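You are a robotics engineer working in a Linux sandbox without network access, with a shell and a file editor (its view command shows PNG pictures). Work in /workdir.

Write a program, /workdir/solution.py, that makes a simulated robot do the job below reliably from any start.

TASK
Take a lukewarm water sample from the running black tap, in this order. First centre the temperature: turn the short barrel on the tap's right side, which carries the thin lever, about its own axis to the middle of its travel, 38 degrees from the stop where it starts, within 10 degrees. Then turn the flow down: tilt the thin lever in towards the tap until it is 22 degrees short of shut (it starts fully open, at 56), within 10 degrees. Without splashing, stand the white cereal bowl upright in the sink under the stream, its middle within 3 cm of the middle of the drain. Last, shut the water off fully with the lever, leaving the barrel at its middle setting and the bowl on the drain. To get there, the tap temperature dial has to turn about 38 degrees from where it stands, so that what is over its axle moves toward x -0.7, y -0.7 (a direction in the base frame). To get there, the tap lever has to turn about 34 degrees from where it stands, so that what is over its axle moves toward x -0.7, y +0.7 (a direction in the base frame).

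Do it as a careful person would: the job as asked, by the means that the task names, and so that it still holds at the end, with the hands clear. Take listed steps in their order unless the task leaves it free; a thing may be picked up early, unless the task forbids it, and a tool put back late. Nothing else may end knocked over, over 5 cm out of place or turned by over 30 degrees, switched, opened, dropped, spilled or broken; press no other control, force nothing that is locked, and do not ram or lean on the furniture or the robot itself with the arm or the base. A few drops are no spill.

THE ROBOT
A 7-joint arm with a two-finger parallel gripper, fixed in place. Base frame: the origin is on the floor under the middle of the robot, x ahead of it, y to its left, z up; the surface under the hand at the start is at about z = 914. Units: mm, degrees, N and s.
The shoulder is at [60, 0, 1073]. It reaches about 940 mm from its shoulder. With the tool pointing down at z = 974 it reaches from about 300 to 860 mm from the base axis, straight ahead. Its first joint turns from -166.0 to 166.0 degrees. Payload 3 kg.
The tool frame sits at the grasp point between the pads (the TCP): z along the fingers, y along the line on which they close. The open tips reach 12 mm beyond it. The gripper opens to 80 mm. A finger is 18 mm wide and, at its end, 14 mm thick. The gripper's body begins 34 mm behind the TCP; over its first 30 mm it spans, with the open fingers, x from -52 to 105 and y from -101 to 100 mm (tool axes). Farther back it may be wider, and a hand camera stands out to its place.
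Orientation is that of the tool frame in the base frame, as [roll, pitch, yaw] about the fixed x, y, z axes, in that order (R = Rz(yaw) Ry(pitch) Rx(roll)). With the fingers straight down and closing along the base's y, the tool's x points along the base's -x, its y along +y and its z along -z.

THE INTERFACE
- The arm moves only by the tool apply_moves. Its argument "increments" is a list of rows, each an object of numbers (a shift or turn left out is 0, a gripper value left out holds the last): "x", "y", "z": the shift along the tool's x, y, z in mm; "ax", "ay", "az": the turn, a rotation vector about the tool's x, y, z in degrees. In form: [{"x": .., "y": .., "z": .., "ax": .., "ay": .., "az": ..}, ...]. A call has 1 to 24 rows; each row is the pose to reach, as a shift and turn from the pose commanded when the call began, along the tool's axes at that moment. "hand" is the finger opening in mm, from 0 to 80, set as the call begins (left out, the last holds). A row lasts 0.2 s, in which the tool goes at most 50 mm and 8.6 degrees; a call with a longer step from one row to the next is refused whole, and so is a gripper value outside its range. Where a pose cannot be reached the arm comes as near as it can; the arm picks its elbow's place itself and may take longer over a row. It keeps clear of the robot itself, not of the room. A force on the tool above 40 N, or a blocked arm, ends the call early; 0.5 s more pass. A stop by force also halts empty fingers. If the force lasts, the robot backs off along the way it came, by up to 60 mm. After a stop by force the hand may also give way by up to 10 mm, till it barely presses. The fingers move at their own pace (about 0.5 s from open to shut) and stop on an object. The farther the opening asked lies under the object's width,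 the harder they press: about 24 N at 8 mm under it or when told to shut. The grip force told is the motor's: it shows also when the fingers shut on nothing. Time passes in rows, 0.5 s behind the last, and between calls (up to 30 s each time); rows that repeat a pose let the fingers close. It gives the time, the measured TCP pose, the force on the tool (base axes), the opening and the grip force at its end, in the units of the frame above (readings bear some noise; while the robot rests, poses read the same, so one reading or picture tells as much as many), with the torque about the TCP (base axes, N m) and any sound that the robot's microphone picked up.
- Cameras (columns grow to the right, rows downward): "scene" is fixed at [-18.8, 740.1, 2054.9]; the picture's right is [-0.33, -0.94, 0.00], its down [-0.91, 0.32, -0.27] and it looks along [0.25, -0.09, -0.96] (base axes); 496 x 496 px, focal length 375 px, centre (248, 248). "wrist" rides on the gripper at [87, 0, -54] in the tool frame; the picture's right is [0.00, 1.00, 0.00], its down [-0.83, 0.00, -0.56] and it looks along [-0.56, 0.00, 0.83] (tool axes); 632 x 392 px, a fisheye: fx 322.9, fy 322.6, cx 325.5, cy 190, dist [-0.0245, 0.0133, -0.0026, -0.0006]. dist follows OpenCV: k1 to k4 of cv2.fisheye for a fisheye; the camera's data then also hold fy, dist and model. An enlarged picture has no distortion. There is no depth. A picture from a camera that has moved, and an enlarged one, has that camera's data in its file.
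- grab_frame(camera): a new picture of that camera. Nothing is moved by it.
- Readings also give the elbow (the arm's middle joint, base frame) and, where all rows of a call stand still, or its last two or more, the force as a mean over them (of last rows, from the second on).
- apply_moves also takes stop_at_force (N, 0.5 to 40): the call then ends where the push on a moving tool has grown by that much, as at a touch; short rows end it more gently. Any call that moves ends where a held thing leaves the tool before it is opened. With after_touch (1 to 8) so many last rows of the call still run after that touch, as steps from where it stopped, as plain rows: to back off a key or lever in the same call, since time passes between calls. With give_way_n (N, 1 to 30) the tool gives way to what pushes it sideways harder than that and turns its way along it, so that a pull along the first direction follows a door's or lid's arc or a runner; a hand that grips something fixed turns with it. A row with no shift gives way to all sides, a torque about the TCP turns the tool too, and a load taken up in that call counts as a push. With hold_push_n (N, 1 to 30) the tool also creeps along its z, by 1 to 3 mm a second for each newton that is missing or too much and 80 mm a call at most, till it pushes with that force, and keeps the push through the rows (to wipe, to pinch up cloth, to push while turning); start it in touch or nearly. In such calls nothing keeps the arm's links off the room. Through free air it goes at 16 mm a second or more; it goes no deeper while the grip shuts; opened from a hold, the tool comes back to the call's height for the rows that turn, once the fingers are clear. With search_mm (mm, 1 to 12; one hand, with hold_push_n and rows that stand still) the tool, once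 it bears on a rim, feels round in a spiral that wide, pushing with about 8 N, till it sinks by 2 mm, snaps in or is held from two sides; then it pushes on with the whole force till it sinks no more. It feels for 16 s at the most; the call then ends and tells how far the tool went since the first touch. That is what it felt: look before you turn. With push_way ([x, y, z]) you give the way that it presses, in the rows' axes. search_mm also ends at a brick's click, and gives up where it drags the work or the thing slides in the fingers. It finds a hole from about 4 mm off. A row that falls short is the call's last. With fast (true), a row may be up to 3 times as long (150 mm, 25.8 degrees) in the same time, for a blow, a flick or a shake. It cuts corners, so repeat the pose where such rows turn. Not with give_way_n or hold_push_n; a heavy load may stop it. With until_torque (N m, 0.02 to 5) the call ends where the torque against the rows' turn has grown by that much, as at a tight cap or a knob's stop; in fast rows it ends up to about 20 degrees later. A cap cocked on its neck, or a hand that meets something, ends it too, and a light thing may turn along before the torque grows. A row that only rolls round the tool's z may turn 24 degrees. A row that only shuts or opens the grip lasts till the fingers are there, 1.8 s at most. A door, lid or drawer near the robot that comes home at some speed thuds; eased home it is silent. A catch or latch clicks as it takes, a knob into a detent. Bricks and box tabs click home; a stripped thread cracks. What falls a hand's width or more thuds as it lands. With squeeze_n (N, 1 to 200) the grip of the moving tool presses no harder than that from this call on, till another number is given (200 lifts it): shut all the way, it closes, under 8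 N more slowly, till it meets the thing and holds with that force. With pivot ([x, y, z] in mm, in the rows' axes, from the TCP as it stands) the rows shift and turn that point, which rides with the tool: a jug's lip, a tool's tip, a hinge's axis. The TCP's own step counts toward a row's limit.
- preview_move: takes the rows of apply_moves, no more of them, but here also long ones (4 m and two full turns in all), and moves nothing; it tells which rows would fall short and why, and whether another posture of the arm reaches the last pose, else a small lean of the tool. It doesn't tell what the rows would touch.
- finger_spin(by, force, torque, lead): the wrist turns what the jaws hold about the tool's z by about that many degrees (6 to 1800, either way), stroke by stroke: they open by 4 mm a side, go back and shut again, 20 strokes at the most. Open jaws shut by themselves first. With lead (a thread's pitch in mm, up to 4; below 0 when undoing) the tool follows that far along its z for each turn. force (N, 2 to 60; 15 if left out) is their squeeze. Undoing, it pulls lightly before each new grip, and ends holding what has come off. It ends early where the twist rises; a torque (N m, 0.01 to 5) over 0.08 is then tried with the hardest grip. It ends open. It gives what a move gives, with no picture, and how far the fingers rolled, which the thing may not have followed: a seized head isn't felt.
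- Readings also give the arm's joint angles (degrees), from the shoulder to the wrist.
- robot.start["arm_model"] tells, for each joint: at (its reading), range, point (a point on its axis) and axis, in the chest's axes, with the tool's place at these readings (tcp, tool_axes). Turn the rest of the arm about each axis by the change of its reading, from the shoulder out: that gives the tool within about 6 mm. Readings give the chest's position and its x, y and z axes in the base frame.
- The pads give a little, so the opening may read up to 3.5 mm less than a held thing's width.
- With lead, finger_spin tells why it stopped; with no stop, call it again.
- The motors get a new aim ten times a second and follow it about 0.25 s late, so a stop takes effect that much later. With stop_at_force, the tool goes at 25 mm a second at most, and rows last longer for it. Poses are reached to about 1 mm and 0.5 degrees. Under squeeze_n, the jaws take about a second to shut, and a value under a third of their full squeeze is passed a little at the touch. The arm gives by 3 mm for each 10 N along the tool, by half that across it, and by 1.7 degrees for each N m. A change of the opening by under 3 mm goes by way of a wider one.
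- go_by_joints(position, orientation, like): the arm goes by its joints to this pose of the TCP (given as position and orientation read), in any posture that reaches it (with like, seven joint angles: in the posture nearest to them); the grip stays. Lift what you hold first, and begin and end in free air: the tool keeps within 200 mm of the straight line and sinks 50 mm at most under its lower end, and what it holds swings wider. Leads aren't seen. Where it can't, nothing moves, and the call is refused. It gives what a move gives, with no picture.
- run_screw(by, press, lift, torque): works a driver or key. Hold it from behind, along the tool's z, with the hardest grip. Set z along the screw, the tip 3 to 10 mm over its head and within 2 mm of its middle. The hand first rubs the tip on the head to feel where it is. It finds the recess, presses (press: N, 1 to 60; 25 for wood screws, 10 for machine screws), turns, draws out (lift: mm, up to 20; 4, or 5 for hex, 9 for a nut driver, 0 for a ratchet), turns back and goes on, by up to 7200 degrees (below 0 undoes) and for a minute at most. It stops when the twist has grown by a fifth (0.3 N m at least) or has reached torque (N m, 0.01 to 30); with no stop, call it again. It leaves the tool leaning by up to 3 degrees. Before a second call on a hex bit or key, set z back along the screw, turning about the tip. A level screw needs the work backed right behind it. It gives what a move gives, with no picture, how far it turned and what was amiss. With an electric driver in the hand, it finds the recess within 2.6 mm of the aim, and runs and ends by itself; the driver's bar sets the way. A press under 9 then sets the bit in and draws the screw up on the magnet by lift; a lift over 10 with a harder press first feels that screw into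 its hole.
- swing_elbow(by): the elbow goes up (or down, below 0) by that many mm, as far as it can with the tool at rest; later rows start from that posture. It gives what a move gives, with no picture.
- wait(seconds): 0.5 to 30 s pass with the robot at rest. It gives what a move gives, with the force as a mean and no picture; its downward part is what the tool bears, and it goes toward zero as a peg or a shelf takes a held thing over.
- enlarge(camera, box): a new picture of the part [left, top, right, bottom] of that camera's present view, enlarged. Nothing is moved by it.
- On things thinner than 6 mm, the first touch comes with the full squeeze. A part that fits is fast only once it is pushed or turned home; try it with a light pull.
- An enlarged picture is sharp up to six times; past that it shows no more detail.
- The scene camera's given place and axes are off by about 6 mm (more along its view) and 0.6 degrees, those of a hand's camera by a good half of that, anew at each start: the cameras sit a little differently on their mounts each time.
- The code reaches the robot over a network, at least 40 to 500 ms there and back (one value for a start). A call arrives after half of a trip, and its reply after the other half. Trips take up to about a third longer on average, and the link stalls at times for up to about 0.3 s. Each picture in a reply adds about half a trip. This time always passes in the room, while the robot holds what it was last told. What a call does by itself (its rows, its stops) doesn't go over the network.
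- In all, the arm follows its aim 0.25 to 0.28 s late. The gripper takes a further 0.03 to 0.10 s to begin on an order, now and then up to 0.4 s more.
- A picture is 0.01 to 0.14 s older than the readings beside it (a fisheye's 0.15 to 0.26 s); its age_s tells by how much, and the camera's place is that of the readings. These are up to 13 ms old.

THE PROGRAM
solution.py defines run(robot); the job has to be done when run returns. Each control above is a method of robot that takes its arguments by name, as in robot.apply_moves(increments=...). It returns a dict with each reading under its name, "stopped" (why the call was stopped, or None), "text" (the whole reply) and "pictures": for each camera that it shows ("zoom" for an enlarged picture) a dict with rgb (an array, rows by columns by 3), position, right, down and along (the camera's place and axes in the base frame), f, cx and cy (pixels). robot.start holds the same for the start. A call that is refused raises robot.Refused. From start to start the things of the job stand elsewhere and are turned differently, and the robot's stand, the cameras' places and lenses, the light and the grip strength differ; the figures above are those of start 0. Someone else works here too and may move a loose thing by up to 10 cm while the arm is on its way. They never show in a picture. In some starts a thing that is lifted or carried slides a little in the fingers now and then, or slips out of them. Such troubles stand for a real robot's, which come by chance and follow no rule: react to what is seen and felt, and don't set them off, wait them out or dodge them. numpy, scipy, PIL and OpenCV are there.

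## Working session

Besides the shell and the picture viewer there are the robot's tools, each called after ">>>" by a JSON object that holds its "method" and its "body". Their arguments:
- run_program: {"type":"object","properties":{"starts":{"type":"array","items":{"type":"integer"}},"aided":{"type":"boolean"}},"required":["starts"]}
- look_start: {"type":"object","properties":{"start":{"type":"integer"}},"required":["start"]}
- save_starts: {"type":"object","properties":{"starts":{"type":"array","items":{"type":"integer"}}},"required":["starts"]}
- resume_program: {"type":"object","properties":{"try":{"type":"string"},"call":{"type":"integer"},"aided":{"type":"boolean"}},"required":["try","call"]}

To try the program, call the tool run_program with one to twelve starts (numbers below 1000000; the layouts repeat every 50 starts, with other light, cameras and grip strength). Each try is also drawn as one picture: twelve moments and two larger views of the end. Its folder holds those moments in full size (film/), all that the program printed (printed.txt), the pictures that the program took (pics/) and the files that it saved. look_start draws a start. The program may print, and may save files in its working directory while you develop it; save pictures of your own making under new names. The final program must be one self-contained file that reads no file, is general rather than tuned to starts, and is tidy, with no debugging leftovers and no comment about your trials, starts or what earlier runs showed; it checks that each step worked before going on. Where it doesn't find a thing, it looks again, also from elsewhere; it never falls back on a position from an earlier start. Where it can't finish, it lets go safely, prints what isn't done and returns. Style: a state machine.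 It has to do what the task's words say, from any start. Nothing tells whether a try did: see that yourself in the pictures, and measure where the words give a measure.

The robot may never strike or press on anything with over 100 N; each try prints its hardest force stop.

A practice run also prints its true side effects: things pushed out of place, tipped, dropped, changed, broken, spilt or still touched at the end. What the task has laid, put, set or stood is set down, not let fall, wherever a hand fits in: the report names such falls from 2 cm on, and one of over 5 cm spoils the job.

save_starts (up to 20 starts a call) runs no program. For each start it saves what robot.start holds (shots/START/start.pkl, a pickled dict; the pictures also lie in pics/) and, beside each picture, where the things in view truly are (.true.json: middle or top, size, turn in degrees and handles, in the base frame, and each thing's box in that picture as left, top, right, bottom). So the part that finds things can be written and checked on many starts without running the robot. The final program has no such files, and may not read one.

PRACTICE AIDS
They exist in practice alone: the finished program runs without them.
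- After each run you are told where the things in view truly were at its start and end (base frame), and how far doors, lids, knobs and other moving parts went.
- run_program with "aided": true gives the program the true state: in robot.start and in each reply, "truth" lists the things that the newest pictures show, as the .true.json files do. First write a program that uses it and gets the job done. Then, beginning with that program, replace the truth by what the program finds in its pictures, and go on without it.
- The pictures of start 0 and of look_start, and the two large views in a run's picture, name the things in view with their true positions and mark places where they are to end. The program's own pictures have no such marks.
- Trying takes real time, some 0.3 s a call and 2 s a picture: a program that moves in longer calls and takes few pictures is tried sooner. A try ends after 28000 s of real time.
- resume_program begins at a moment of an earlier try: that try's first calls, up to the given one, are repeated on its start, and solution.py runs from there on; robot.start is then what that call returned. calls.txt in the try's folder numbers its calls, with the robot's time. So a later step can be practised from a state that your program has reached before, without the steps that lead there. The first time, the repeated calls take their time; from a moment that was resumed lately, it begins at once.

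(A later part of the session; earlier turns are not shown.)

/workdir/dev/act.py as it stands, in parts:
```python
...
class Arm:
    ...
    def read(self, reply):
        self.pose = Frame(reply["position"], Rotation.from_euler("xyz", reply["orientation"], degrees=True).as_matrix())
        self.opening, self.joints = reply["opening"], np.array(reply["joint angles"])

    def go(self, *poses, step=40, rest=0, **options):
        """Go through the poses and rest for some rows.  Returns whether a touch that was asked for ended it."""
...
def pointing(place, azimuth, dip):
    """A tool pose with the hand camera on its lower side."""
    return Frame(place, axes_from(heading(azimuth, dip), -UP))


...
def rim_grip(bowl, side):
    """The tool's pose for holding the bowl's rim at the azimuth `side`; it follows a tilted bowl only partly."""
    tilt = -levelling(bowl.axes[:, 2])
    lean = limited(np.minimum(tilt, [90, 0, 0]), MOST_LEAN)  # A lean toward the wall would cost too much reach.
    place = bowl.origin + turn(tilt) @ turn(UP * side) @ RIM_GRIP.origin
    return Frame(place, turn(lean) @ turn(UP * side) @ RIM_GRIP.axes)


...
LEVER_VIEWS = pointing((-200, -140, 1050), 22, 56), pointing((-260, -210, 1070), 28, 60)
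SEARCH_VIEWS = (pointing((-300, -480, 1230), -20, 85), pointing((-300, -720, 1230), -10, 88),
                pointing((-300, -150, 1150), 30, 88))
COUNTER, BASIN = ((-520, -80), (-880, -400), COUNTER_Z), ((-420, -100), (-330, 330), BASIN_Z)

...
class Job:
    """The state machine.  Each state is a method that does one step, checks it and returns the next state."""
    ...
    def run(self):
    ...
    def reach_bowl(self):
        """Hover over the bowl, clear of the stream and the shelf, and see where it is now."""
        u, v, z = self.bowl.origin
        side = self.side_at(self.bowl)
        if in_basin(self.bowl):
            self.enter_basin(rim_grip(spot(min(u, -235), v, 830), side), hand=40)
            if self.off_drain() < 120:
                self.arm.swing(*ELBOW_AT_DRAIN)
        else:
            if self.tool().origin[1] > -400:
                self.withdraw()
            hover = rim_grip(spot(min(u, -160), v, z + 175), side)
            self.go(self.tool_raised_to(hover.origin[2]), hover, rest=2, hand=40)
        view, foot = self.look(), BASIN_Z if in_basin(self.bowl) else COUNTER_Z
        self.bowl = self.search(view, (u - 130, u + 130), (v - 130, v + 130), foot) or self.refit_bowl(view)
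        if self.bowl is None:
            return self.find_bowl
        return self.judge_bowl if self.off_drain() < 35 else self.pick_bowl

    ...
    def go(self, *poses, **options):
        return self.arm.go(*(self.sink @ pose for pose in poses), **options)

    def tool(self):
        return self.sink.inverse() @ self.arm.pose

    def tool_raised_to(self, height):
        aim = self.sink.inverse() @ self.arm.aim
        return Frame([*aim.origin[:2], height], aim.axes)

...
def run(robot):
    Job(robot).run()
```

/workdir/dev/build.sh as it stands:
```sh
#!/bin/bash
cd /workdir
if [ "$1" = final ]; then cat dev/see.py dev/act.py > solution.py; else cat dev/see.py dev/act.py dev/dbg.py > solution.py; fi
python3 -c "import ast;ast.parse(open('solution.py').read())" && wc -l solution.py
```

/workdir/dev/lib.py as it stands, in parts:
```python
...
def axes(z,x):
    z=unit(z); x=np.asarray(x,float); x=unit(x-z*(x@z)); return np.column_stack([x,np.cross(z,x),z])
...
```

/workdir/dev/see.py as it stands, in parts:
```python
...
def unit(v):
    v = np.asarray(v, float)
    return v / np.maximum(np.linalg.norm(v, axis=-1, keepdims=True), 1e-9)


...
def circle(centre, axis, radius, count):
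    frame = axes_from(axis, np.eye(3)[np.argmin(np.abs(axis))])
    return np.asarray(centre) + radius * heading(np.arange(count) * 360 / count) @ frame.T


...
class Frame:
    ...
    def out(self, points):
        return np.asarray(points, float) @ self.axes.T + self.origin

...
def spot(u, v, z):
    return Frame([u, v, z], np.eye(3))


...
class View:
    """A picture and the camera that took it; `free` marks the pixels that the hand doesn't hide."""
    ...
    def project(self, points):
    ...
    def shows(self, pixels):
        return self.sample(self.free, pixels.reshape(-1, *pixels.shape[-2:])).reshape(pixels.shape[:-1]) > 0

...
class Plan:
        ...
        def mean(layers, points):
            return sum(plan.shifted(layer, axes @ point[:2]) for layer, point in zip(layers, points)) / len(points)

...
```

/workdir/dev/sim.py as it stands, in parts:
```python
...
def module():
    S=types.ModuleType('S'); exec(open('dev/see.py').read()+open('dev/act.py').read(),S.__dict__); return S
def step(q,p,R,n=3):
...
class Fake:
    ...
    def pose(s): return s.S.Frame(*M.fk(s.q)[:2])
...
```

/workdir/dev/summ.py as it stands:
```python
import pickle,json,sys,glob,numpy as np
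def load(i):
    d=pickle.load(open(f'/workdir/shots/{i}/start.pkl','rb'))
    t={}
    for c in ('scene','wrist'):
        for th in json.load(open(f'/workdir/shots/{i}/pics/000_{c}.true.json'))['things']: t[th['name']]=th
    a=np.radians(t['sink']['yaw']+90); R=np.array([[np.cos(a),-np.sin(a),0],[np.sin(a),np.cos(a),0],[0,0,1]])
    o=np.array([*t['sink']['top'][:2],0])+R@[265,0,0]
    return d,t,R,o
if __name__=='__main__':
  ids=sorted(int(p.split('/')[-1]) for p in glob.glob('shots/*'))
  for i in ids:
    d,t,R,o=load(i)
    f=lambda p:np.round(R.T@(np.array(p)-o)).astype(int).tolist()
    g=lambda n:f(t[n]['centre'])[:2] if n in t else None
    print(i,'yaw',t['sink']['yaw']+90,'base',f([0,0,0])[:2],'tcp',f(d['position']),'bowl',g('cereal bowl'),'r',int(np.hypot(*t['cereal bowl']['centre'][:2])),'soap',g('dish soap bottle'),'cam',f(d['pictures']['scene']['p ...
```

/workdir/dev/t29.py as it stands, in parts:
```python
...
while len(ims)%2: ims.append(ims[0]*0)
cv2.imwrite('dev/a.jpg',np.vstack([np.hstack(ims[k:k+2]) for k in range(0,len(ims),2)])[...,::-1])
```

```bash
cd /workdir && cat > dev/t36.py <<'E'
import cv2,numpy as np,sys
d=sys.argv[1]; ims=[]
for n in sys.argv[2:]:
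    im=cv2.imread(f'{d}/pics/{n}.png'); h=392; im=cv2.resize(im,(int(im.shape[1]*h/im.shape[0]),h)); c=np.zeros((392,632,3),np.uint8); c[:,:min(632,im.shape[1])]=im[:,:632]; cv2.putText(c,n,(5,20),0,.7,(0,0,255),2); ims.append(c)
while len(ims)%2: ims.append(ims[0]*0)
cv2.imwrite('dev/a.jpg',np.vstack([np.hstack(ims[i:i+2]) for i in range(0,len(ims),2)]))
E
python3 dev/t36.py runs/031_start49 001_scene 049_scene 053_wrist 057_wrist 061_wrist 064_scene; cat dev/model.py
```

```text
import sys; sys.path.insert(0,'/workdir/dev')
from lib import *; from summ import load
AM=load(0)[0]['arm_model']; CH=np.array([0,0,1073.])
Q0=np.array(AM['at']); PT=np.array(AM['point'])+CH; AX=np.array([unit(a) for a in AM['axis']]); TCP=np.array(AM['tcp'])+CH; TR=Rot.from_matrix(np.array(AM['tool_axes']).T).as_matrix(); RG=np.array(AM['range'])
def rod(a,t):
    K=np.array([[0,-a[2],a[1]],[a[2],0,-a[0]],[-a[1],a[0],0]]); return np.eye(3)+np.sin(t)*K+(1-np.cos(t))*K@K
def fk(q):
    R=np.eye(3); t=np.zeros(3); P=[];A=[]
    for i in range(7):
        P.append(R@PT[i]+t); A.append(R@AX[i]); r=rod(AX[i],np.radians(q[i]-Q0[i])); t=R@(PT[i]-r@PT[i])+t; R=R@r
    return R@TCP+t,R@TR,np.array(P),np.array(A)
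def ik(p,R,q=None,n=40):
    if q is None:
        az=np.degrees(np.arctan2(p[1],p[0]-60)); q=np.array([az,15,0,90,0,70,0.])
        _,R0,_,_=fk(q); 
        M=R0.T@R; q[6]=np.clip(np.degrees(np.arctan2(M[1,0]-M[0,1],M[0,0]+M[1,1])),-200,119)
        if q[6]>=119: q[6]=110
    q=q.copy()
    for it in range(n):
        p0,R0,P,A=fk(q); e=np.r_[(p-p0)/300,cv2.Rodrigues(R@R0.T)[0].ravel()]
        J=np.vstack([np.cross(A,p0-P).T/300,A.T]); Ji=J.T@np.linalg.inv(J@J.T+1e-3*np.eye(6))
        g=np.zeros(7); g[2]=-np.radians(q[2])*.3; g[4]=-np.radians(q[4])*.1
        dq=Ji@e+(np.eye(7)-Ji@J)@g*(it<n-6); dq*=min(1,.3/abs(dq).max()); q=np.clip(q+np.degrees(dq),RG[:,0],RG[:,1])
    return q,np.linalg.norm(e)*300
def box(lo,hi,s=8):
    g=np.meshgrid(*[np.linspace(a,b,max(2,int((b-a)/s)+1)) for a,b in zip(lo,hi)],indexing='ij'); P=np.stack(g,-1).reshape(-1,3)
    return P[(np.isclose(P,lo)|np.isclose(P,hi)).any(1)]
def tube(r,z0,z1,c=(0,0)):
    a,z=np.meshgrid(np.linspace(0,6.283,24),np.linspace(z0,z1,int(abs(z1-z0)/12)+2)); return np.column_stack([c[0]+r*np.cos(a).ravel(),c[1]+r*np.sin(a).ravel(),z.ravel()])
HAND=np.vstack([box((-19,-101,-50),(19,101,-35)),box((-22,-101,-100),(22,101,-50)),box((-31,-45,-100),(31,45,-55)),box((-52,-22,-88),(-28,22,-46)),box((70,-15,-84),(105,15,-48)),box((28,-6,-100),(75,6,-72)),tube(46,-100,-290),tube(25,-105,-145,(45,45)),tube(25,-105,-145,(45,-45))])
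def fingers(op): 
    f=np.vstack([box((-9,op/2,-10),(9,op/2+14,12),5),box((-10,op/2+8,-34),(10,op/2+27,-14),6)]); return np.vstack([f,f*[1,-1,1]])
def seg(P,a,b,r):
    a=np.array(a,float);e=np.array(b,float)-a; t=np.clip((P-a)@e/(e@e),0,1); return np.linalg.norm(P-a-t[:,None]*e,axis=1)-r
def cyl(P,a,b,r):
    a=np.array(a,float);b=np.array(b,float); L=np.linalg.norm(b-a); e=(b-a)/L; q=P-(a+b)/2; h=q@e
    x=np.linalg.norm(q-h[...,None]*e,axis=-1)-r; y=np.abs(h)-L/2
    return np.minimum(np.maximum(x,y),0)+np.hypot(np.maximum(x,0),np.maximum(y,0))
def sbox(P,lo,hi):
    d=np.maximum(np.array(lo)-P,P-np.array(hi)); return np.linalg.norm(np.maximum(d,0),axis=1)+np.minimum(d.max(1),0)
NECK=[(0,-4.5,1000),(0,-4.5,1135),(-9,-6,1161),(-36,-10,1180),(-75,-15,1188),(-114,-21,1185),(-145,-25,1173),(-164,-28,1158),(-172,-29,1130)]
def obst(P):
    return dict(wall=np.minimum(72-P[:,0],sbox(P,(55,-2000,0),(99,2000,1020))),sill=sbox(P,(40,-2000,1185),(99,2000,2000)),
      counter=np.min([sbox(P,(-40,-2000,0),(99,2000,918)),sbox(P,(-540,-2000,0),(99,-375,918)),sbox(P,(-540,-2000,0),(-470,2000,918)),sbox(P,(-540,375,0),(99,2000,918)),sbox(P,(-540,-999,0),(99,999,695))],0),
      body=cyl(P,(0,-4.5,914),(0,-4.5,1019),23),neck=np.min([seg(P,a,b,12.5) for a,b in zip(NECK,NECK[1:])],0),
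      stream=seg(P,(-176,-29,1125),(-178,-27,695),4),sprayer=sbox(P,(-30,-345,914),(45,-280,1083)),shelf=sbox(P,(-145,-2000,1300),(99,-465,2000)))
def lever(al,be):
    B=Rot.from_rotvec([0,-be,0],degrees=True).as_matrix(); L=B@Rot.from_rotvec([al,0,0],degrees=True).as_matrix()
    return np.array([0,-67,975])+B@[0,0,9],L
BASES=[(-855,-450,45),(-805,-500,-45),(-705,-650,0),(-755,-650,-45),(-755,-650,-90),(-855,-250,45),(-805,-600,-45),(-755,-550,0),(-855,-450,-45),(-855,-351,45),(-755,-650,0)]
def tobase(b,p,R):
    F=Rz(b[2]); return F@(p-[b[0],b[1],0]),F@R
def clear(p,R,op=None,extra=None):
    P=HAND if op is None else np.vstack([HAND,fingers(op)]); P=P@R.T+p
    o={k:v.min() for k,v in obst(P).items()}
    if extra: o.update(extra(P))
    return o
def armclear(b,q):
    _,_,P,A=fk(q); F=Rz(b[2]); P=P@F+[b[0],b[1],0]
    S=np.vstack([P[5],P[3]+(P[5]-P[3])*np.linspace(0,1,8)[:,None]]); return {'arm_'+k:v.min()-65 for k,v in obst(S).items()}
def dirv(az,el): az,el=np.radians([az,el]); return np.array([np.cos(az)*np.cos(el),np.sin(az)*np.cos(el),-np.sin(el)])
def _l5():
    sw=lambda P:P[:,[0,2,1]]
    return np.vstack([sw(tube(50,30,110)),sw(tube(35,110,128)),sw(tube(47,-50,30)),box((-32,55,-200),(32,112,0),14),box((-45,10,-230),(45,90,-170),14),tube(56,-200,-330)])
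L5=_l5()
def armclear(b,q):
    _,_,P,A=fk(q); F=Rz(b[2]); z=A[4]; y=A[5]; R=np.column_stack([np.cross(y,z),y,z])
    S=(L5@R.T+P[5])@F+[b[0],b[1],0]; return {'arm_'+k:v.min() for k,v in obst(S).items()}
```

View /workdir/dev/a.jpg

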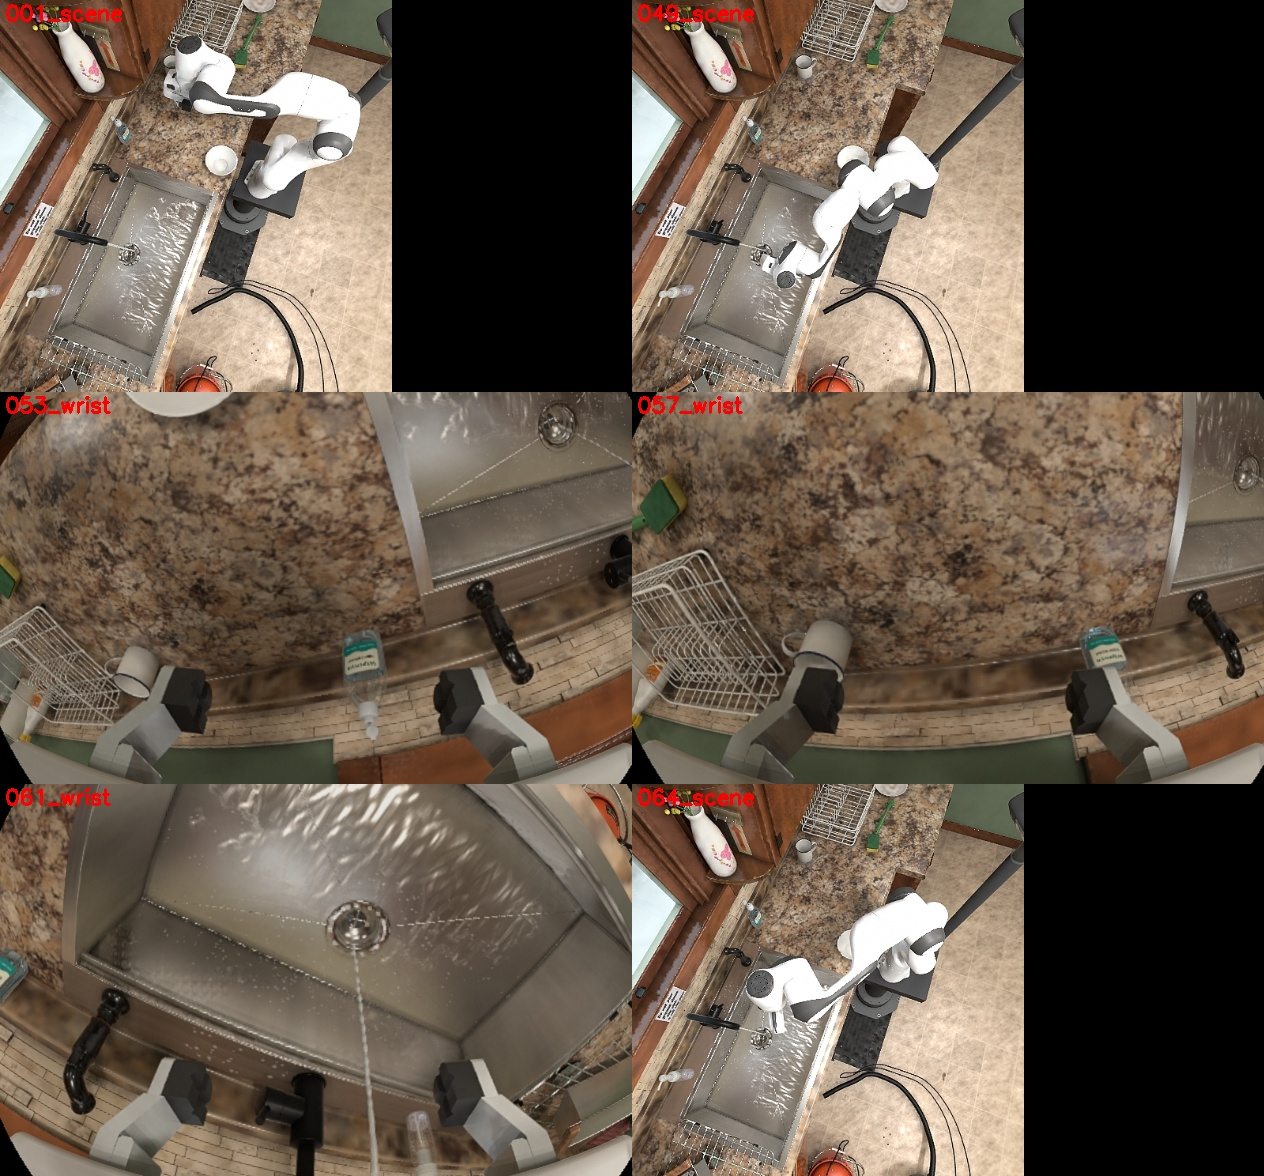

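```bash
cd /workdir && cat > dev/t37.py <<'E'
import sys; sys.path.insert(0,'dev')
import sim, numpy as np
from summ import load
S=sim.module()
d=load(0)[0]; pic=dict(d['pictures']['wrist'])
def view(pose,op=80):
    p=dict(pic); p['position']=pose.out([87,0,-54]); p['right']=pose.axes@[0,1,0]; p['down']=pose.axes@S.unit([-.83,0,-.56]); p['along']=pose.axes@S.unit([-.56,0,.83])
    return S.View(p,pose,op)
def cover(pose,us,vs,foot=914):
    v=view(pose); out=np.zeros((len(us),len(vs)))
    for i,u in enumerate(us):
        for j,w in enumerate(vs):
            rim=S.circle([u,w,foot+66.5],S.UP,80,36); px=v.project(rim); out[i,j]=v.shows(px[None]).mean()
    return out
US=np.arange(-520,-79,40); VS=np.arange(-880,-399,40)
def show(c,us=US,vs=VS):
    print('     '+' '.join(f'{v:4d}' for v in vs))
    for u,r in zip(us,c): print(f'{u:4d} '+' '.join('   #' if x>.97 else '   .' if x<.05 else f'{int(x*100):4d}' for x in r))
if __name__=='__main__':
    for p in S.SEARCH_VIEWS[:2]: show(cover(p,US,VS))
    for place,side in (((-330,-700,1190),180),((-330,-550,1190),180),((-330,-780,1190),160)):
        p=S.rim_grip(S.spot(*place),side); print(place,side,p.origin,p.axes[:,2].round(2)*100); show(cover(p,US,VS))
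E
python3 dev/t37.py
```

```text
     -880 -840 -800 -760 -720 -680 -640 -600 -560 -520 -480 -440 -400
-520   33   38   41   38   33   33   27   11    .    .    .    .    .
-480   47   55   58   52   50   47   44   33   19    .    .    .    .
-440   63   72   75   80   69   66   55   47   41   30   22    .    .
-400   91    #    #    #    #   83   69   63   52   44   38   30   27
-360    #    #    #    #    #    #    #   77   69   61   55   50   44
-320    #    #    #    #    #    #    #    #   88   77   69   63   61
-280    #    #    #    #    #    #    #    #    #    #    #   83   77
-240    #    #    #    #    #    #    #    #    #    #    #    #    #
-200    #    #    #    #    #    #    #    #    #    #    #    #    #
-160   80   77   77   77   91    #    #    #    #    #    #    #    #
-120   63   63   69   75   83   94    #    #    #    #    #    #    #
 -80   50   47   63   66   77   88    #    #    #    #    #    #    #
     -880 -840 -800 -760 -720 -680 -640 -600 -560 -520 -480 -440 -400
-520    .    .    .    .    .    .    .    .    .    .    .    .    .
-480   30   22    8    .    .    .    .    .    .    .    .    .    .
-440   47   41   36   27   25   19   16   11    8   11   16   16   13
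-400   61   58   50   44   41   41   38   36   36   36   38   33   27
-360   80   72   66   61   58   55   55   52   52   52   55   50   44
-320    #    #   88   80   75   72   72   69   69   69   72   66   58
-280    #    #    #    #    #    #    #    #    #    #    #    #   91
-240    #    #    #    #    #    #    #    #    #    #    #    #    #
-200    #    #    #    #    #    #    #    #    #    #    #    #    #
-160    #    #    #    #    #    #    #    #    #    #    #    #    #
-120   91    #    #    #    #    #    #    #    #    #    #    #    #
 -80   86    #    #    #    #    #    #   88   83   88    #    #    #
(-330, -700, 1190) 180 [-398. -700. 1241.] [ 31. -14. -94.]
     -880 -840 -800 -760 -720 -680 -640 -600 -560 -520 -480 -440 -400
-520   36   52   69    #    #    #    #   80   75   69   58   36   30
-480   30   47   63   86    #    #    #   83   75   72   55   47   47
-440   27   47   61   83    #    #    #   88   77   72   66   63   63
-400   27   44   61   80    #    #    #    #   88   80   77   80   80
-360   25   44   61   80    #    #    #    #    #    #    #    #    #
-320   25   44   61   80    #    #    #    #    #    #    #    #    #
-280   27   44   61   83    #    #    #    #    #    #    #    #    #
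-240   30   47   63   83    #    #    #    #    #    #    #    #    #
-200   30   50   63   88    #    #    #    #    #    #    #   88   83
-160   36   52   69    #    #    #    #    #    #    #   88   77   72
-120   38   52   69    #    #    #    #    #    #   91   80   75   66
 -80   41   58   75    #    #    #    #    #    #   86   75   66   58
(-330, -550, 1190) 180 [-398. -550. 1241.] [ 31. -14. -94.]
     -880 -840 -800 -760 -720 -680 -640 -600 -560 -520 -480 -440 -400
-520    .    .    .   19   41   55   75    #    #    #   94   77   72
-480    .    .    .   13   36   52   69    #    #    #    #   83   75
-440    .    .    .    .   33   50   66   94    #    #    #   83   75
-400    .    .    .    .   33   50   66   88    #    #    #    #   86
-360    .    .    .    .   30   47   63   86    #    #    #    #    #
-320    .    .    .    .   30   50   63   88    #    #    #    #    #
-280    .    .    .    .   33   50   66   88    #    #    #    #    #
-240    .    .    .    5   33   50   66    #    #    #    #    #    #
-200    .    .    .   13   36   52   69    #    #    #    #    #    #
-160    .    .    .   19   41   55   75    #    #    #    #    #    #
-120    .    .    .   25   41   58   75    #    #    #    #    #    #
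 -80    .    .    .   27   47   61   80    #    #    #    #    #    #
(-330, -780, 1190) 160 [-394. -757. 1241.] [ 24. -24. -94.]
     -880 -840 -800 -760 -720 -680 -640 -600 -560 -520 -480 -440 -400
-520   41   58   75    #    #    #    #   88   75   55   50   44   36
-480   44   61   77    #    #    #   88   77   66   44   33   25    .
-440   50   66   83    #    #    #   83   77   72   61   22   11    .
-400   52   69    #    #    #    #   83   75   72   61   38   36   38
-360   58   75    #    #    #    #   91   80   72   61   55   52   55
-320   66   86    #    #    #    #    #   86   80   75   72   69   72
-280   72    #    #    #    #    #    #    #    #    #    #    #    #
-240   83    #    #    #    #    #    #    #    #    #    #    #    #
-200    #    #    #    #    #    #    #    #    #    #    #    #    #
-160    #    #    #    #    #    #    #    #    #    #    #    #    #
-120    #    #    #    #    #    #    #   91    #    #    #    #    #
 -80    #    #    #    #    #   94   86   77   75   77   88    #    #
```

```bash
cd /workdir && cat > dev/t38.py <<'E'
import sys; sys.path.insert(0,'dev')
from t37 import *
for place,side in (((-330,-730,1210),180),((-330,-520,1210),180),((-300,-330,1150),180)):
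    p=S.rim_grip(S.spot(*place),side); print(place,side,p.origin); show(cover(p,US,VS))
us=np.arange(-420,-99,40); vs=np.arange(-330,331,60)
for p in (S.SEARCH_VIEWS[2],S.rim_grip(S.spot(-330,-520,1210),180),S.rim_grip(S.spot(-300,-330,1150),180)): show(cover(p,us,vs,695),us,vs)
E
python3 dev/t38.py
```

```text
(-330, -730, 1210) 180 [-398. -730. 1261.]
     -880 -840 -800 -760 -720 -680 -640 -600 -560 -520 -480 -440 -400
-520   50   63   86    #    #    #   91   75   72   66   44   27   33
-480   47   63   80    #    #    #   88   80   75   66   47   47   47
-440   44   61   77    #    #    #    #   86   75   69   61   63   63
-400   44   58   77    #    #    #    #    #   86   80   77   80   86
-360   41   58   75    #    #    #    #    #    #    #    #    #    #
-320   41   58   75    #    #    #    #    #    #    #    #    #    #
-280   44   58   77    #    #    #    #    #    #    #    #    #    #
-240   44   61   77    #    #    #    #    #    #    #    #    #    #
-200   47   61   80    #    #    #    #    #    #    #    #    #    #
-160   47   63   86    #    #    #    #    #    #    #   88   80   75
-120   52   69    #    #    #    #    #    #    #   88   83   75   66
 -80   52   69    #    #    #    #    #    #    #   86   75   66   61
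(-330, -520, 1210) 180 [-398. -520. 1261.]
     -880 -840 -800 -760 -720 -680 -640 -600 -560 -520 -480 -440 -400
-520    .    .    .    .   27   44   61   80    #    #    #    #   80
-480    .    .    .    .   25   41   58   75    #    #    #    #   80
-440    .    .    .    .   19   38   55   72    #    #    #    #   88
-400    .    .    .    .   16   38   55   72    #    #    #    #    #
-360    .    .    .    .   13   36   52   69    #    #    #    #    #
-320    .    .    .    .   13   36   52   69    #    #    #    #    #
-280    .    .    .    .   16   38   55   72    #    #    #    #    #
-240    .    .    .    .   16   38   55   72    #    #    #    #    #
-200    .    .    .    .   22   41   58   75    #    #    #    #    #
-160    .    .    .    .   25   41   58   80    #    #    #    #    #
-120    .    .    .    .   30   47   63   83    #    #    #    #    #
 -80    .    .    .    .   33   50   66   91    #    #    #    #    #
(-300, -330, 1150) 180 [-368. -330. 1201.]
     -880 -840 -800 -760 -720 -680 -640 -600 -560 -520 -480 -440 -400
-520    .    .    .    .    .    .    .    .    .   22   36   47   63
-480    .    .    .    .    .    .    .    .    .   25   41   58   80
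-440    .    .    .    .    .    .    .    .    .   25   41   58   75
-400    .    .    .    .    .    .    .    .    .   19   38   55   72
-360    .    .    .    .    .    .    .    .    .   16   38   55   72
-320    .    .    .    .    .    .    .    .    .   13   36   52   69
-280    .    .    .    .    .    .    .    .    .   16   38   55   72
-240    .    .    .    .    .    .    .    .    .   19   38   55   72
-200    .    .    .    .    .    .    .    .    .   22   41   58   75
-160    .    .    .    .    .    .    .    .    .   25   47   58   80
-120    .    .    .    .    .    .    .    .    .   30   47   63   86
 -80    .    .    .    .    .    .    .    .    8   33   50   66   94
     -330 -270 -210 -150  -90  -30   30   90  150  210  270  330
-420    .    .   19   38   50   66   91    #    #    #    #    #
-380    .   27   41   52   66   86    #    #    #    #    #    #
-340   33   44   52   63   83    #    #    #    #    #    #    #
-300   47   55   69   86    #    #    #    #    #    #    #    #
-260   63   72   94    #    #    #    #    #    #    #    #    #
-220   80    #    #    #    #    #    #    #    #    #    #    #
-180    #    #    #    #    #    #    #    #    #    #    #   88
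-140    #    #    #    #    #    #    #    #    #    #   80   69
-100    #    #    #    #    #    #    #    #    #   94   77   58
     -330 -270 -210 -150  -90  -30   30   90  150  210  270  330
-420    #    #   91   80   75   80   88    #    #    #    #   88
-380    #    #    #    #    #    #    #    #    #    #    #    #
-340    #    #    #    #    #    #    #    #    #    #    #    #
-300    #    #    #    #    #    #    #    #    #    #    #    #
-260    #    #    #    #    #    #    #    #    #    #    #    #
-220    #    #    #    #    #    #    #    #    #    #    #    #
-180    #    #    #    #    #    #    #    #    #    #    #    #
-140    #    #    #    #    #    #    #    #    #    #    #    #
-100    #    #    #    #    #    #    #    #    #    #    #    #
     -330 -270 -210 -150  -90  -30   30   90  150  210  270  330
-420    #    #    #    #   88   75   61   63   66   75    #    #
-380    #    #    #    #    #   86   77   80   88    #    #    #
-340    #    #    #    #    #    #    #    #    #    #    #    #
-300    #    #    #    #    #    #    #    #    #    #    #    #
-260    #    #    #    #    #    #    #    #    #    #    #    #
-220    #    #    #    #    #    #    #    #    #    #    #    #
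-180    #    #    #    #    #    #    #    #    #    #    #    #
-140    #    #    #    #    #    #    #    #    #    #    #    #
-100    #    #    #    #    #    #    #    #    #    #    #    #
```

```bash
cd /workdir && python3 - <<'E'
s=open('dev/act.py').read()
old=s[s.index("SEARCH_VIEWS = ("):s.index("COUNTER, BASIN =")]
new='''SEARCH_VIEWS = (rim_grip(spot(-330, -520, 1210), 180), rim_grip(spot(-330, -730, 1210), 180),
                pointing((-300, -150, 1150), 30, 88))
'''
s=s.replace(old,new)
s=s.replace('''            self.go(self.tool_raised_to(hover.origin[2]), hover, rest=2, hand=40)
''','''            self.go(self.tool_raised_to(max(self.tool().origin[2], hover.origin[2])), hover, rest=2, hand=40)
''')
open('dev/act.py','w').write(s)
E
cat > dev/t39.py <<'E'
import sys; sys.path.insert(0,'dev')
import sim, numpy as np
from multiprocessing import Pool
def one(a):
    i,k=a
    S=sim.module(); n=[0]
    def hook(r,a):
        if a==('Step:','find_drain'):
            def se(j,v,us,vs,foot):
                if r.state=='find_bowl':
                    n[0]+=foot==914
                    if n[0]<=k: return None
                return r.bowl if abs(r.bowl.origin[2]-foot)<40 else None
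            S.Job.search=se
    r=sim.run(i,S,hook=hook); o={}
    for st,q,c,p in r.log:
        if st in('find_bowl','reach_bowl','pick_bowl'):
            for key,v in c.items():
                if v<25 and key!='counter' and v<o.get((st[:3],key),(99,))[0]: o[st[:3],key]=(int(v),*p.round().astype(int).tolist())
    Q=np.array([x[1] for x in r.log if x[0] in('find_bowl','reach_bowl')]); J=np.abs(np.diff(Q,axis=0)).max()
    R=np.array([x[1] for x in r.log if x[0] in('pick_bowl','carry_bowl','set_bowl','check_bowl','shut_off')])
    marg=lambda Q:int(min((Q-sim.M.RG[:,0]).min(),(sim.M.RG[:,1]-Q).min()))
    return f"{i} k{k} {[int(round(x)) for x in r.b]} {[x[:30] for x in r.out if 'Trou' in x or 'Not' in x]} margin {marg(Q)} {marg(R)} jump {J:.0f} q4max {Q[:,3].max():.0f} q3 {Q[:,2].min():.0f}..{Q[:,2].max():.0f} {o}"
if __name__=='__main__':
    with Pool(2) as p:
        for l in p.imap(one,[(i,k) for i in [int(a) for a in sys.argv[2:]] for k in eval(sys.argv[1])]): print(l)
E
python3 -c "
import sys; sys.path.insert(0,'dev'); import model as M; print(M.RG.T)"; time python3 dev/t39.py "(1,2,5)" 49 47 31 14 10 27 18 5 0 1 46
```

```text
[[-164.  -99. -164.    6. -164.  -33. -209.]
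 [ 164.   99.  164.  174.  164.  179.  119.]]
49 k1 [-705, -650, -90] [] margin 33 14 jump 8 q4max 141 q3 -12..10 {}
49 k2 [-705, -650, -90] [] margin 29 14 jump 9 q4max 145 q3 -29..12 {}
49 k5 [-705, -650, -90] ["Trouble: the bowl isn't in sig"] margin 29 14 jump 12 q4max 145 q3 -29..10 {}
47 k1 [-855, -350, 45] [] margin 30 13 jump 7 q4max 144 q3 -13..33 {}
47 k2 [-855, -350, 45] [] margin 30 13 jump 10 q4max 144 q3 -33..33 {}
47 k5 [-855, -350, 45] ["Trouble: the bowl isn't in sig"] margin 30 13 jump 11 q4max 144 q3 -33..33 {}
31 k1 [-755, -650, -90] [] margin 28 13 jump 9 q4max 145 q3 -10..14 {}
31 k2 [-755, -650, -90] [] margin 27 13 jump 9 q4max 146 q3 -28..14 {}
31 k5 [-755, -650, -90] ["Trouble: the bowl isn't in sig"] margin 28 13 jump 14 q4max 145 q3 -28..14 {}
14 k1 [-755, -600, -45] [] margin 33 14 jump 8 q4max 141 q3 -15..7 {}
14 k2 [-755, -600, -45] [] margin 28 14 jump 8 q4max 145 q3 -33..10 {}
14 k5 [-755, -600, -45] ["Trouble: the bowl isn't in sig"] margin 28 14 jump 12 q4max 145 q3 -33..7 {}
10 k1 [-855, -250, 45] [] margin 35 19 jump 8 q4max 139 q3 -20..43 {}
10 k2 [-855, -250, 45] [] margin 35 19 jump 9 q4max 139 q3 -29..43 {}
10 k5 [-855, -250, 45] ["Trouble: the bowl isn't in sig"] margin 35 19 jump 10 q4max 139 q3 -29..43 {}
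27 k1 [-855, -450, -45] [] margin 38 16 jump 7 q4max 135 q3 -28..26 {}
27 k2 [-855, -450, -45] [] margin 37 16 jump 8 q4max 136 q3 -32..26 {}
27 k5 [-855, -450, -45] ["Trouble: the bowl isn't in sig"] margin 37 16 jump 11 q4max 136 q3 -32..26 {}
18 k1 [-705, -650, 0] [] margin 29 14 jump 8 q4max 145 q3 -27..6 {}
18 k2 [-705, -650, 0] [] margin 19 15 jump 8 q4max 147 q3 -30..6 {}
18 k5 [-705, -650, 0] ["Trouble: the bowl isn't in sig"] margin 19 14 jump 13 q4max 147 q3 -27..6 {}
5 k1 [-755, -650, 0] [] margin 33 14 jump 9 q4max 140 q3 -9..10 {}
5 k2 [-755, -650, 0] [] margin 30 14 jump 9 q4max 144 q3 -24..10 {}
5 k5 [-755, -650, 0] ["Trouble: the bowl isn't in sig"] margin 30 14 jump 14 q4max 144 q3 -24..10 {}
0 k1 [-855, -450, 45] [] margin 30 14 jump 8 q4max 144 q3 -23..29 {}
0 k2 [-855, -450, 45] [] margin 29 14 jump 10 q4max 144 q3 -22..29 {}
0 k5 [-855, -450, 45] ["Trouble: the bowl isn't in sig"] margin 30 14 jump 12 q4max 144 q3 -22..30 {}
1 k1 [-805, -500, -45] [] margin 31 13 jump 7 q4max 142 q3 -13..29 {}
1 k2 [-805, -500, -45] [] margin 31 13 jump 8 q4max 142 q3 -34..29 {}
1 k5 [-805, -500, -45] ["Trouble: the bowl isn't in sig"] margin 31 13 jump 11 q4max 142 q3 -34..29 {}
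46 k1 [-855, -250, 45] [] margin 35 19 jump 8 q4max 139 q3 -22..42 {}
46 k2 [-855, -250, 45] [] margin 35 19 jump 9 q4max 139 q3 -31..42 {}
46 k5 [-855, -250, 45] ["Trouble: the bowl isn't in sig"] margin 35 19 jump 10 q4max 139 q3 -31..42 {}
real	1m14.180s
user	2m21.132s
sys	0m0.176s
```

```bash
cd /workdir && cat dev/buildf.py dev/fault.py dev/dbg.py; dev/build.sh final
```

```text
import sys; sys.path.insert(0,'dev')
from summ import load
F={tuple(float(x) for x in load(int(a.split(':')[0])%50)[0]['position']):a.split(':')[1] for a in sys.argv[1:]}
open('solution.py','w').write(''.join(open('dev/'+f).read() for f in ('see.py','act.py','dbg.py','fault.py'))+f'FAULT = {F!r}\n'); print(F)


# ---- practice-only fault injection ----
_am = Spy.apply_moves
def _faulty(s, **k):
    j = s.job
    kind, what = FAULT[min(FAULT, key=lambda p: np.linalg.norm(np.subtract(p, s.start['position'])))].split('/')
    if getattr(s, 'done', False): return _am(s, **k)
    if kind == 'drain' and s.step == 'find_bowl' or kind == 'drain' and s.step == 'reach_bowl':
        s.done = True; j.drain = j.drain + eval(what); builtins.print('FAULT: drain off', what)
    if kind == 'wait' and s.step == 'set_bowl':
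        s.done = True; s.r.wait(seconds=float(what)); builtins.print('FAULT: waited', what)
    if kind == 'shallow' and s.step == 'pick_bowl' and 'stop_at_force' in k:
        s.done = True; builtins.print('FAULT: shallow grip'); rows = k['increments']
        rep = dict(_am(s, **{**k, 'increments': [{**r, 'z': r['z'] * (1 - float(what) / rows[-1]['z'])} for r in rows]})); rep['stopped'] = None
        class Lie(dict): pass
        j.arm.check_orig = j.arm.check
        def once(reply, aim):
            j.arm.check = j.arm.check_orig; j.arm.read(reply); j.arm.aim = j.arm.pose; return False
        j.arm.check = once
        return rep
    if kind == 'drop' and j.held is not None and 'hand' not in k and s.step in ('pick_bowl', 'carry_bowl', 'set_bowl'):
        for n, r in enumerate(k['increments']):
            u, v, z = (j.sink.inverse() @ j.arm.aim.moved([r[a] for a in 'xyz'], [r['a' + a] for a in 'xyz']) @ j.held).origin
            if eval(what):
                s.done = True
                _am(s, **{**k, 'increments': k['increments'][:n + 1]})
                builtins.print('FAULT: dropping at', round(u), round(v), round(z))
                _am(s, increments=[{'x': 0}] * 4, hand=30)
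                rep = dict(_am(s, increments=[{'x': 0}] * 6, hand=0)); rep['stopped'] = 'the held thing left the tool'
                return rep
    return _am(s, **k)
Spy.apply_moves = _faulty


# ---- practice-only logging ----
import pickle, builtins
np.set_printoptions(precision=1, suppress=True, linewidth=200)
class Spy:
    def __init__(s, r):
        s.r, s.start, s.Refused, s.n, s.job, s.true, s.last = r, r.start, r.Refused, 0, None, {}, r.start
        s.see(r.start); s.T = None
        if 'sink' in s.true:
            F = turn(UP * (s.true['sink']['yaw'] + 90)); s.T = Frame(np.array([*s.true['sink']['top'][:2], 0]) + F @ [265, 0, 0], F)
    def see(s, rep): s.true.update({x['name']: x for x in rep.get('truth', [])})
    def apply_moves(s, **k):
        rep = s.last = s.r.apply_moves(**k); j = s.job; S = j.sink or spot(0, 0, 0)
        print('    mv t%.1f' % rep['time'], len(k['increments']), {a: b for a, b in k.items() if a != 'increments'}, S.into(rep['position']), 'F', np.array(rep['contact_force']) @ S.axes,
              'T', np.array(rep['wrist_torque']) @ S.axes * 100, 'op', rep['opening'], 'q', np.round(rep['joint angles']).astype(int).tolist(), rep['stopped'] or '', [v for a, v in rep.items() if 'sound' in a or 'hear' in a] or '')
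        return rep
    def go_by_joints(s, **k):
        rep = s.last = s.r.go_by_joints(**k); S = s.job.sink
        print('    joints t%.1f' % rep['time'], S.into(rep['position']), 'like', np.round(k['like']).astype(int).tolist(), 'q', np.round(rep['joint angles']).astype(int).tolist(), rep['stopped'] or '')
        return rep
    def swing_elbow(s, **k):
        rep = s.last = s.r.swing_elbow(**k); S = s.job.sink
        print('    elbow t%.1f' % rep['time'], S.into(rep['position']), 'q', np.round(rep['joint angles']).astype(int).tolist(), rep['stopped'] or '', rep['text'][:150].replace(chr(10), ' '))
        return rep
    def grab_frame(s, camera):
        rep = s.r.grab_frame(camera=camera); s.see(rep); j = s.job; s.n += 1; p = dict(rep['pictures'][camera])
        p.update(p=j.arm.pose.origin, R=j.arm.pose.axes, opening=j.arm.opening, true=dict(s.true), mount=j.mount, sink=j.sink and (j.sink.origin, j.sink.axes), drain=j.drain,
                 held=j.held and (j.held.origin, j.held.axes), bowl=j.bowl and (j.bowl.origin, j.bowl.axes), step=s.step)
        if s.T: p.update(o=s.T.origin, F=s.T.axes)
        pickle.dump(p, open('w%02d.pkl' % s.n, 'wb'))
        t = ''
        if s.T and j.sink:
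            b = s.true.get('cereal bowl'); t = ('TRUE', [s.true[n]['now'] for n in ('tap lever', 'tap temperature dial') if n in s.true], b and (j.sink.into(b['centre']), b['tilt']), 'cereal bowl' in [x['name'] for x in rep['truth']])
        print('    pic', s.n, camera, *t)
        return rep
def _wrap(name, show):
    f = globals()[name]
    def g(*a, **k):
        r = f(*a, **k); print('      ', name, show(r)); return r
    globals()[name] = g
def run(robot):
    spy = Spy(robot); spy.step = ''
    log = open('log.txt', 'w')
    def pr(*a):
        if a[0] == 'Step:': spy.step = a[1]
        if a[0] in ('Trouble:', 'Done.', 'Not done:'): builtins.print(spy.step, *[str(x)[:100] for x in a])
        builtins.print(*a, file=log, flush=True)
    globals()['print'] = pr
    rel = lambda f: np.r_[spy.T.gap(f)[0], spy.T.gap(f)[1][2]] if spy.T else f.origin
    shares = []
    fo = fit_outlines
    def fo2(*a):
        r = fo(*a); shares.append(round(float(r[1][0]), 2)); return r
    globals()['fit_outlines'] = fo2
    def take():
        r = shares[:]; shares.clear(); return r
    _wrap('find_sink', lambda r: (round(float(r[0]), 2), rel(r[1])))
    _wrap('snap_to_tap', lambda r: (rel(r[0]), round(float(r[1]), 2), max(take())))
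    _wrap('fit_tap', lambda r: (rel(r[0]), r[1], round(float(r[2]), 2), take() and ''))
    _wrap('fit_lever', lambda r: (r[0], take()))
    _wrap('find_drain', lambda r: (r[0], round(float(r[1]), 3)))
    _wrap('fit_bowl', lambda r: (r and (r.out(34 * UP), 'foot', r.origin, 'lean', r.axes[:2, 2] * 57.3), take()))
    spy.job = Job(spy); spy.job.run()
990 solution.py
```

>>> {"method": "run_program", "body": {"starts": [449]}}

```text
start 449: the program ran to its end; ended at 157 s after 73 calls; force stops 0; side effects: none; picture: runs/033_start449/film.png
truly, at the start (base frame, mm): tap temperature dial middle [585.0, -705.0, 975.0], turned to 0.0 degrees (shut 0.0, open 75.0); tap lever middle [555.0, -705.0, 1003.0], turned to 56.0 degrees (shut 0.0, open 56.0); cereal bowl middle [95.0, -242.0, 948.0], turned 8.0 degrees; sink top [650.0, -440.0, 695.0], turned 180.0 degrees; arrow card middle [62.0, -685.0, 1402.0], turned 90.0 degrees; flip lid middle [118.0, -752.0, 1085.0], turned to 112.0 degrees (shut 0.0, open 125.0); vase middle [137.0, -729.0, 1442.0], turned 176.0 degrees; dish soap bottle middle [118.0, -736.0, 992.0], turned 180.0 degrees
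truly, at the end (base frame, mm): tap temperature dial middle [585.0, -705.0, 975.0], turned to 36.9 degrees (shut 0.0, open 75.0); tap lever middle [583.0, -679.0, 1009.0], turned to -0.0 degrees (shut 0.0, open 56.0); cereal bowl middle [648.0, -544.0, 719.0], turned 120.0 degrees; sink top [650.0, -440.0, 695.0], turned 180.0 degrees; sprayer trigger middle [331.0, -681.0, 1032.0], slid to -0.0 (shut 0.0, open 5.0); side sprayer middle [338.0, -718.0, 999.0], turned 180.0 degrees; hand-written notice middle [628.0, -780.0, 1157.0], turned 180.0 degrees; dish soap bottle middle [118.0, -736.0, 992.0], turned 180.0 degrees; flip lid middle [118.0, -752.0, 1085.0], turned to 112.0 degrees (shut 0.0, open 125.0)
truly, parts that move: tap temperature dial turns from 0 (shut) to 75 (open) degrees: 0 at the start, 0 to 38.8 on the way, 36.9 at the end; tap lever turns from 0 (shut) to 56 (open) degrees: 56 at the start, -0 to 56 on the way, -0 at the end; flip lid turns from 0 (shut) to 125 (open) degrees: 112 at the start, 112 to 112 on the way, 112 at the end; sprayer trigger slides from 0 (shut) to 5 (open) mm: -0 at the start, -0 to -0 on the way, -0 at the end; soap pump slides from 0 (shut) to 14 (open) mm: -0 at the start, -0 to -0 on the way, -0 at the end; sash window slides from 0 (shut) to 380 (open) mm: -0 at the start, -0 to -0 on the way, -0 at the end
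Step: find_sink
Step: measure_tap
Step: centre_dial
The lever is at 55.7 and the barrel at 4.9 degrees.
Step: centre_dial
The lever is at 56.0 and the barrel at 38.1 degrees.
Step: lower_flow
The lever is at 56.1 and the barrel at 38.2 degrees.
Step: lower_flow
The lever is at 21.2 and the barrel at 37.1 degrees.
Step: find_drain
Step: find_bowl
Step: reach_bowl
Step: pick_bowl
Step: carry_bowl
Step: set_bowl
Step: check_bowl
Step: judge_bowl
The bowl is 0 mm off the drain and leans 4 degrees.
Step: shut_off
The lever is at 0.2 and the barrel at 36.8 degrees.
Done.
```

View /workdir/runs/033_start449/film.png

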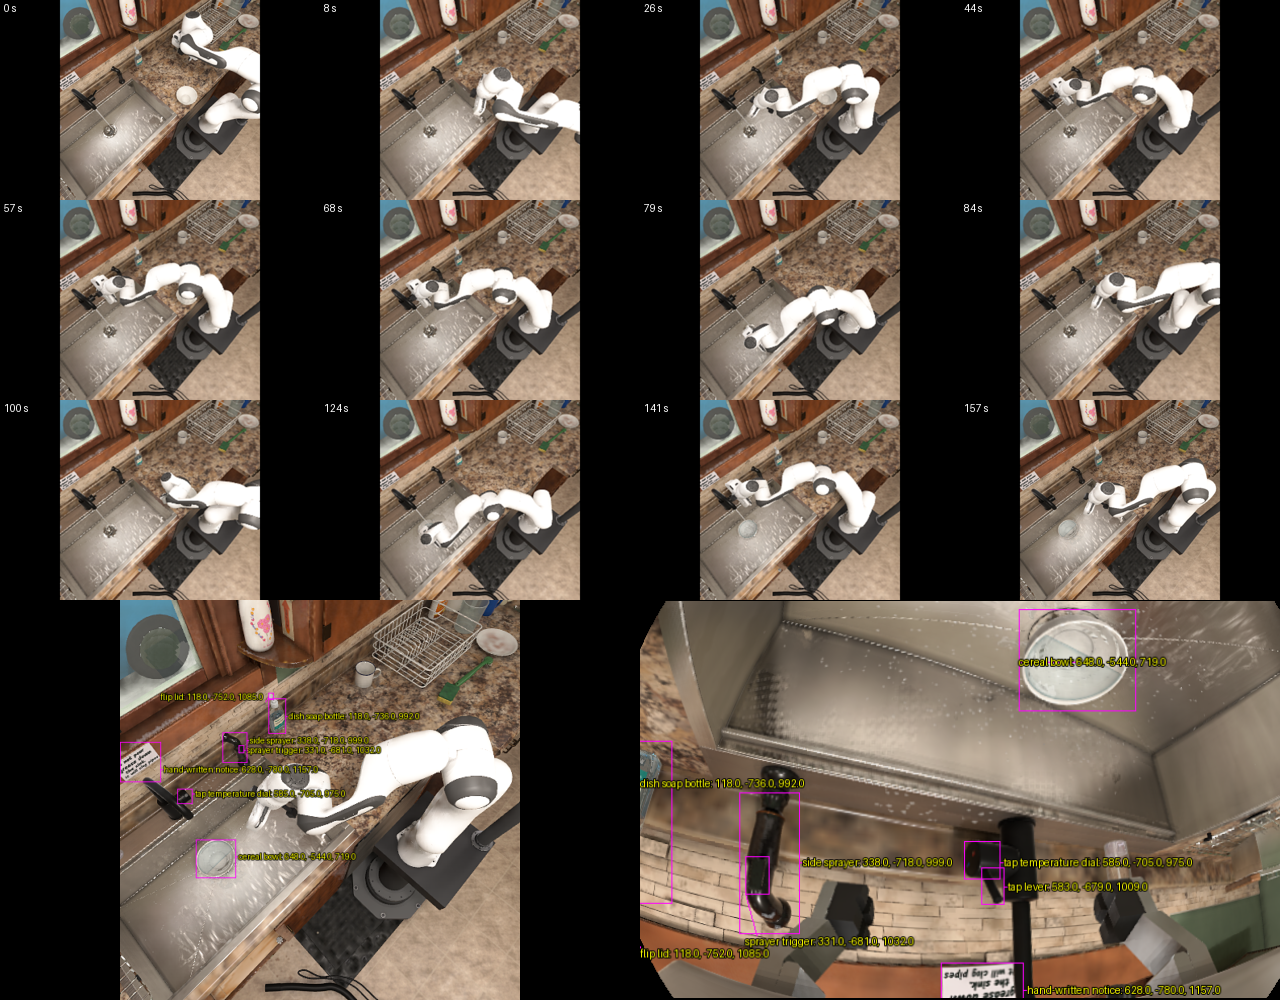

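```bash
cd /workdir && ls runs/033_start449/pics | grep png | tr '\n' ' '; cat runs/033_start449/calls.txt | cut -c1-110 | sed -n 44,80p
```

```text
000_scene.png 000_wrist.png 001_scene.png 006_wrist.png 007_wrist.png 010_wrist.png 012_wrist.png 015_wrist.png 028_wrist.png 031_wrist.png 044_wrist.png 047_wrist.png 049_scene.png 053_wrist.png 056_wrist.png 058_wrist.png 064_wrist.png 068_wrist.png 078_wrist.png 093_wrist.png 44 96.3 s grab_frame
45 97.4 s apply_moves
46 99.7 s apply_moves
47 101.4 s apply_moves
48 103.3 s apply_moves
49 103.5 s grab_frame
50 109.3 s apply_moves
51 112.2 s apply_moves
52 112.4 s grab_frame
53 116.8 s apply_moves
54 119.2 s apply_moves
55 120.3 s apply_moves
56 122.5 s apply_moves
57 124.4 s apply_moves
58 125.7 s apply_moves
59 127.3 s apply_moves
60 127.5 s grab_frame
61 129.2 s apply_moves
62 132.6 s apply_moves
63 135.9 s apply_moves
64 138.4 s apply_moves
65 141.3 s apply_moves
66 142.9 s apply_moves
67 145.9 s apply_moves
68 147.6 s apply_moves
69 150.0 s apply_moves
70 151.4 s apply_moves
71 154.8 s apply_moves
72 155.0 s grab_frame
73 157.2 s apply_moves
```

```bash
cd /workdir && cp solution.py dev/final_v2.py && python3 dev/buildf.py "47:none/0" "39:none/0" "21:none/0" "46:none/0" "14:none/0" "18:none/0" && cat >> solution.py <<'E'
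_search = Job.search
def _blind(self, view, us, vs, foot):
    return None if view.tool is None else _search(self, view, us, vs, foot)
Job.search = _blind
E
cat dev/brief.py
```

```text
{(376.6, 139.9, 1206.3): 'none/0', (324.6, 314.9, 1187.0): 'none/0', (182.0, 519.4, 1218.4): 'none/0', (437.5, 301.6, 1224.0): 'none/0', (536.8, 61.9, 1159.4): 'none/0', (453.7, 2.1, 1234.8): 'none/0'}
import re,glob,sys,numpy as np
num=lambda s:[float(x) for x in re.findall(r'-?\d+\.?\d*',s)]
for d in sorted(sum((glob.glob(f'runs/{p}*') for p in sys.argv[1:]),[])):
    import os; f=d+'/log.txt' if os.path.exists(d+'/log.txt') else d+'/printed.txt'
    L=open(f).read().replace('array(','').split('\n'); steps=[]; prev=None; ev=[]; t=0; st=''; sh=[]
    for l in L:
        if l.startswith('Step'): st=l[6:]; steps.append(st)
        m=re.match(r'\s+\w+ t([\d.]+)',l)
        if m: t=float(m.group(1))
        if 'TRUE' in l:
            a=num(l.split('TRUE')[1])
            if len(a)>=6:
                if prev and a[4]>940 and a[4]<955 and np.hypot(a[2]-prev[2],a[3]-prev[3])>5: ev+=[f'moved {a[2]-prev[2]:.0f},{a[3]-prev[3]:.0f}@{st}']*('bowl' in st)
                if a[5]>5: ev.append(f'tilt{a[5]:.0f}@{st}')
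                prev=a
        if 'fit_bowl' in l and 'None' in l: ev.append('nofit@'+st)
        if l.startswith('Trouble'): ev.append(l[9:50]+'@'+st)
    extra=[f'{s}x{steps.count(s)}' for s in dict.fromkeys(steps) if steps.count(s)>(2 if s in('centre_dial','lower_flow') else 1)]
    print(d[5:],t,extra,ev,[tuple(num(l)) for l in L if l.startswith('The ')][-4:],L[-2][:30])
```

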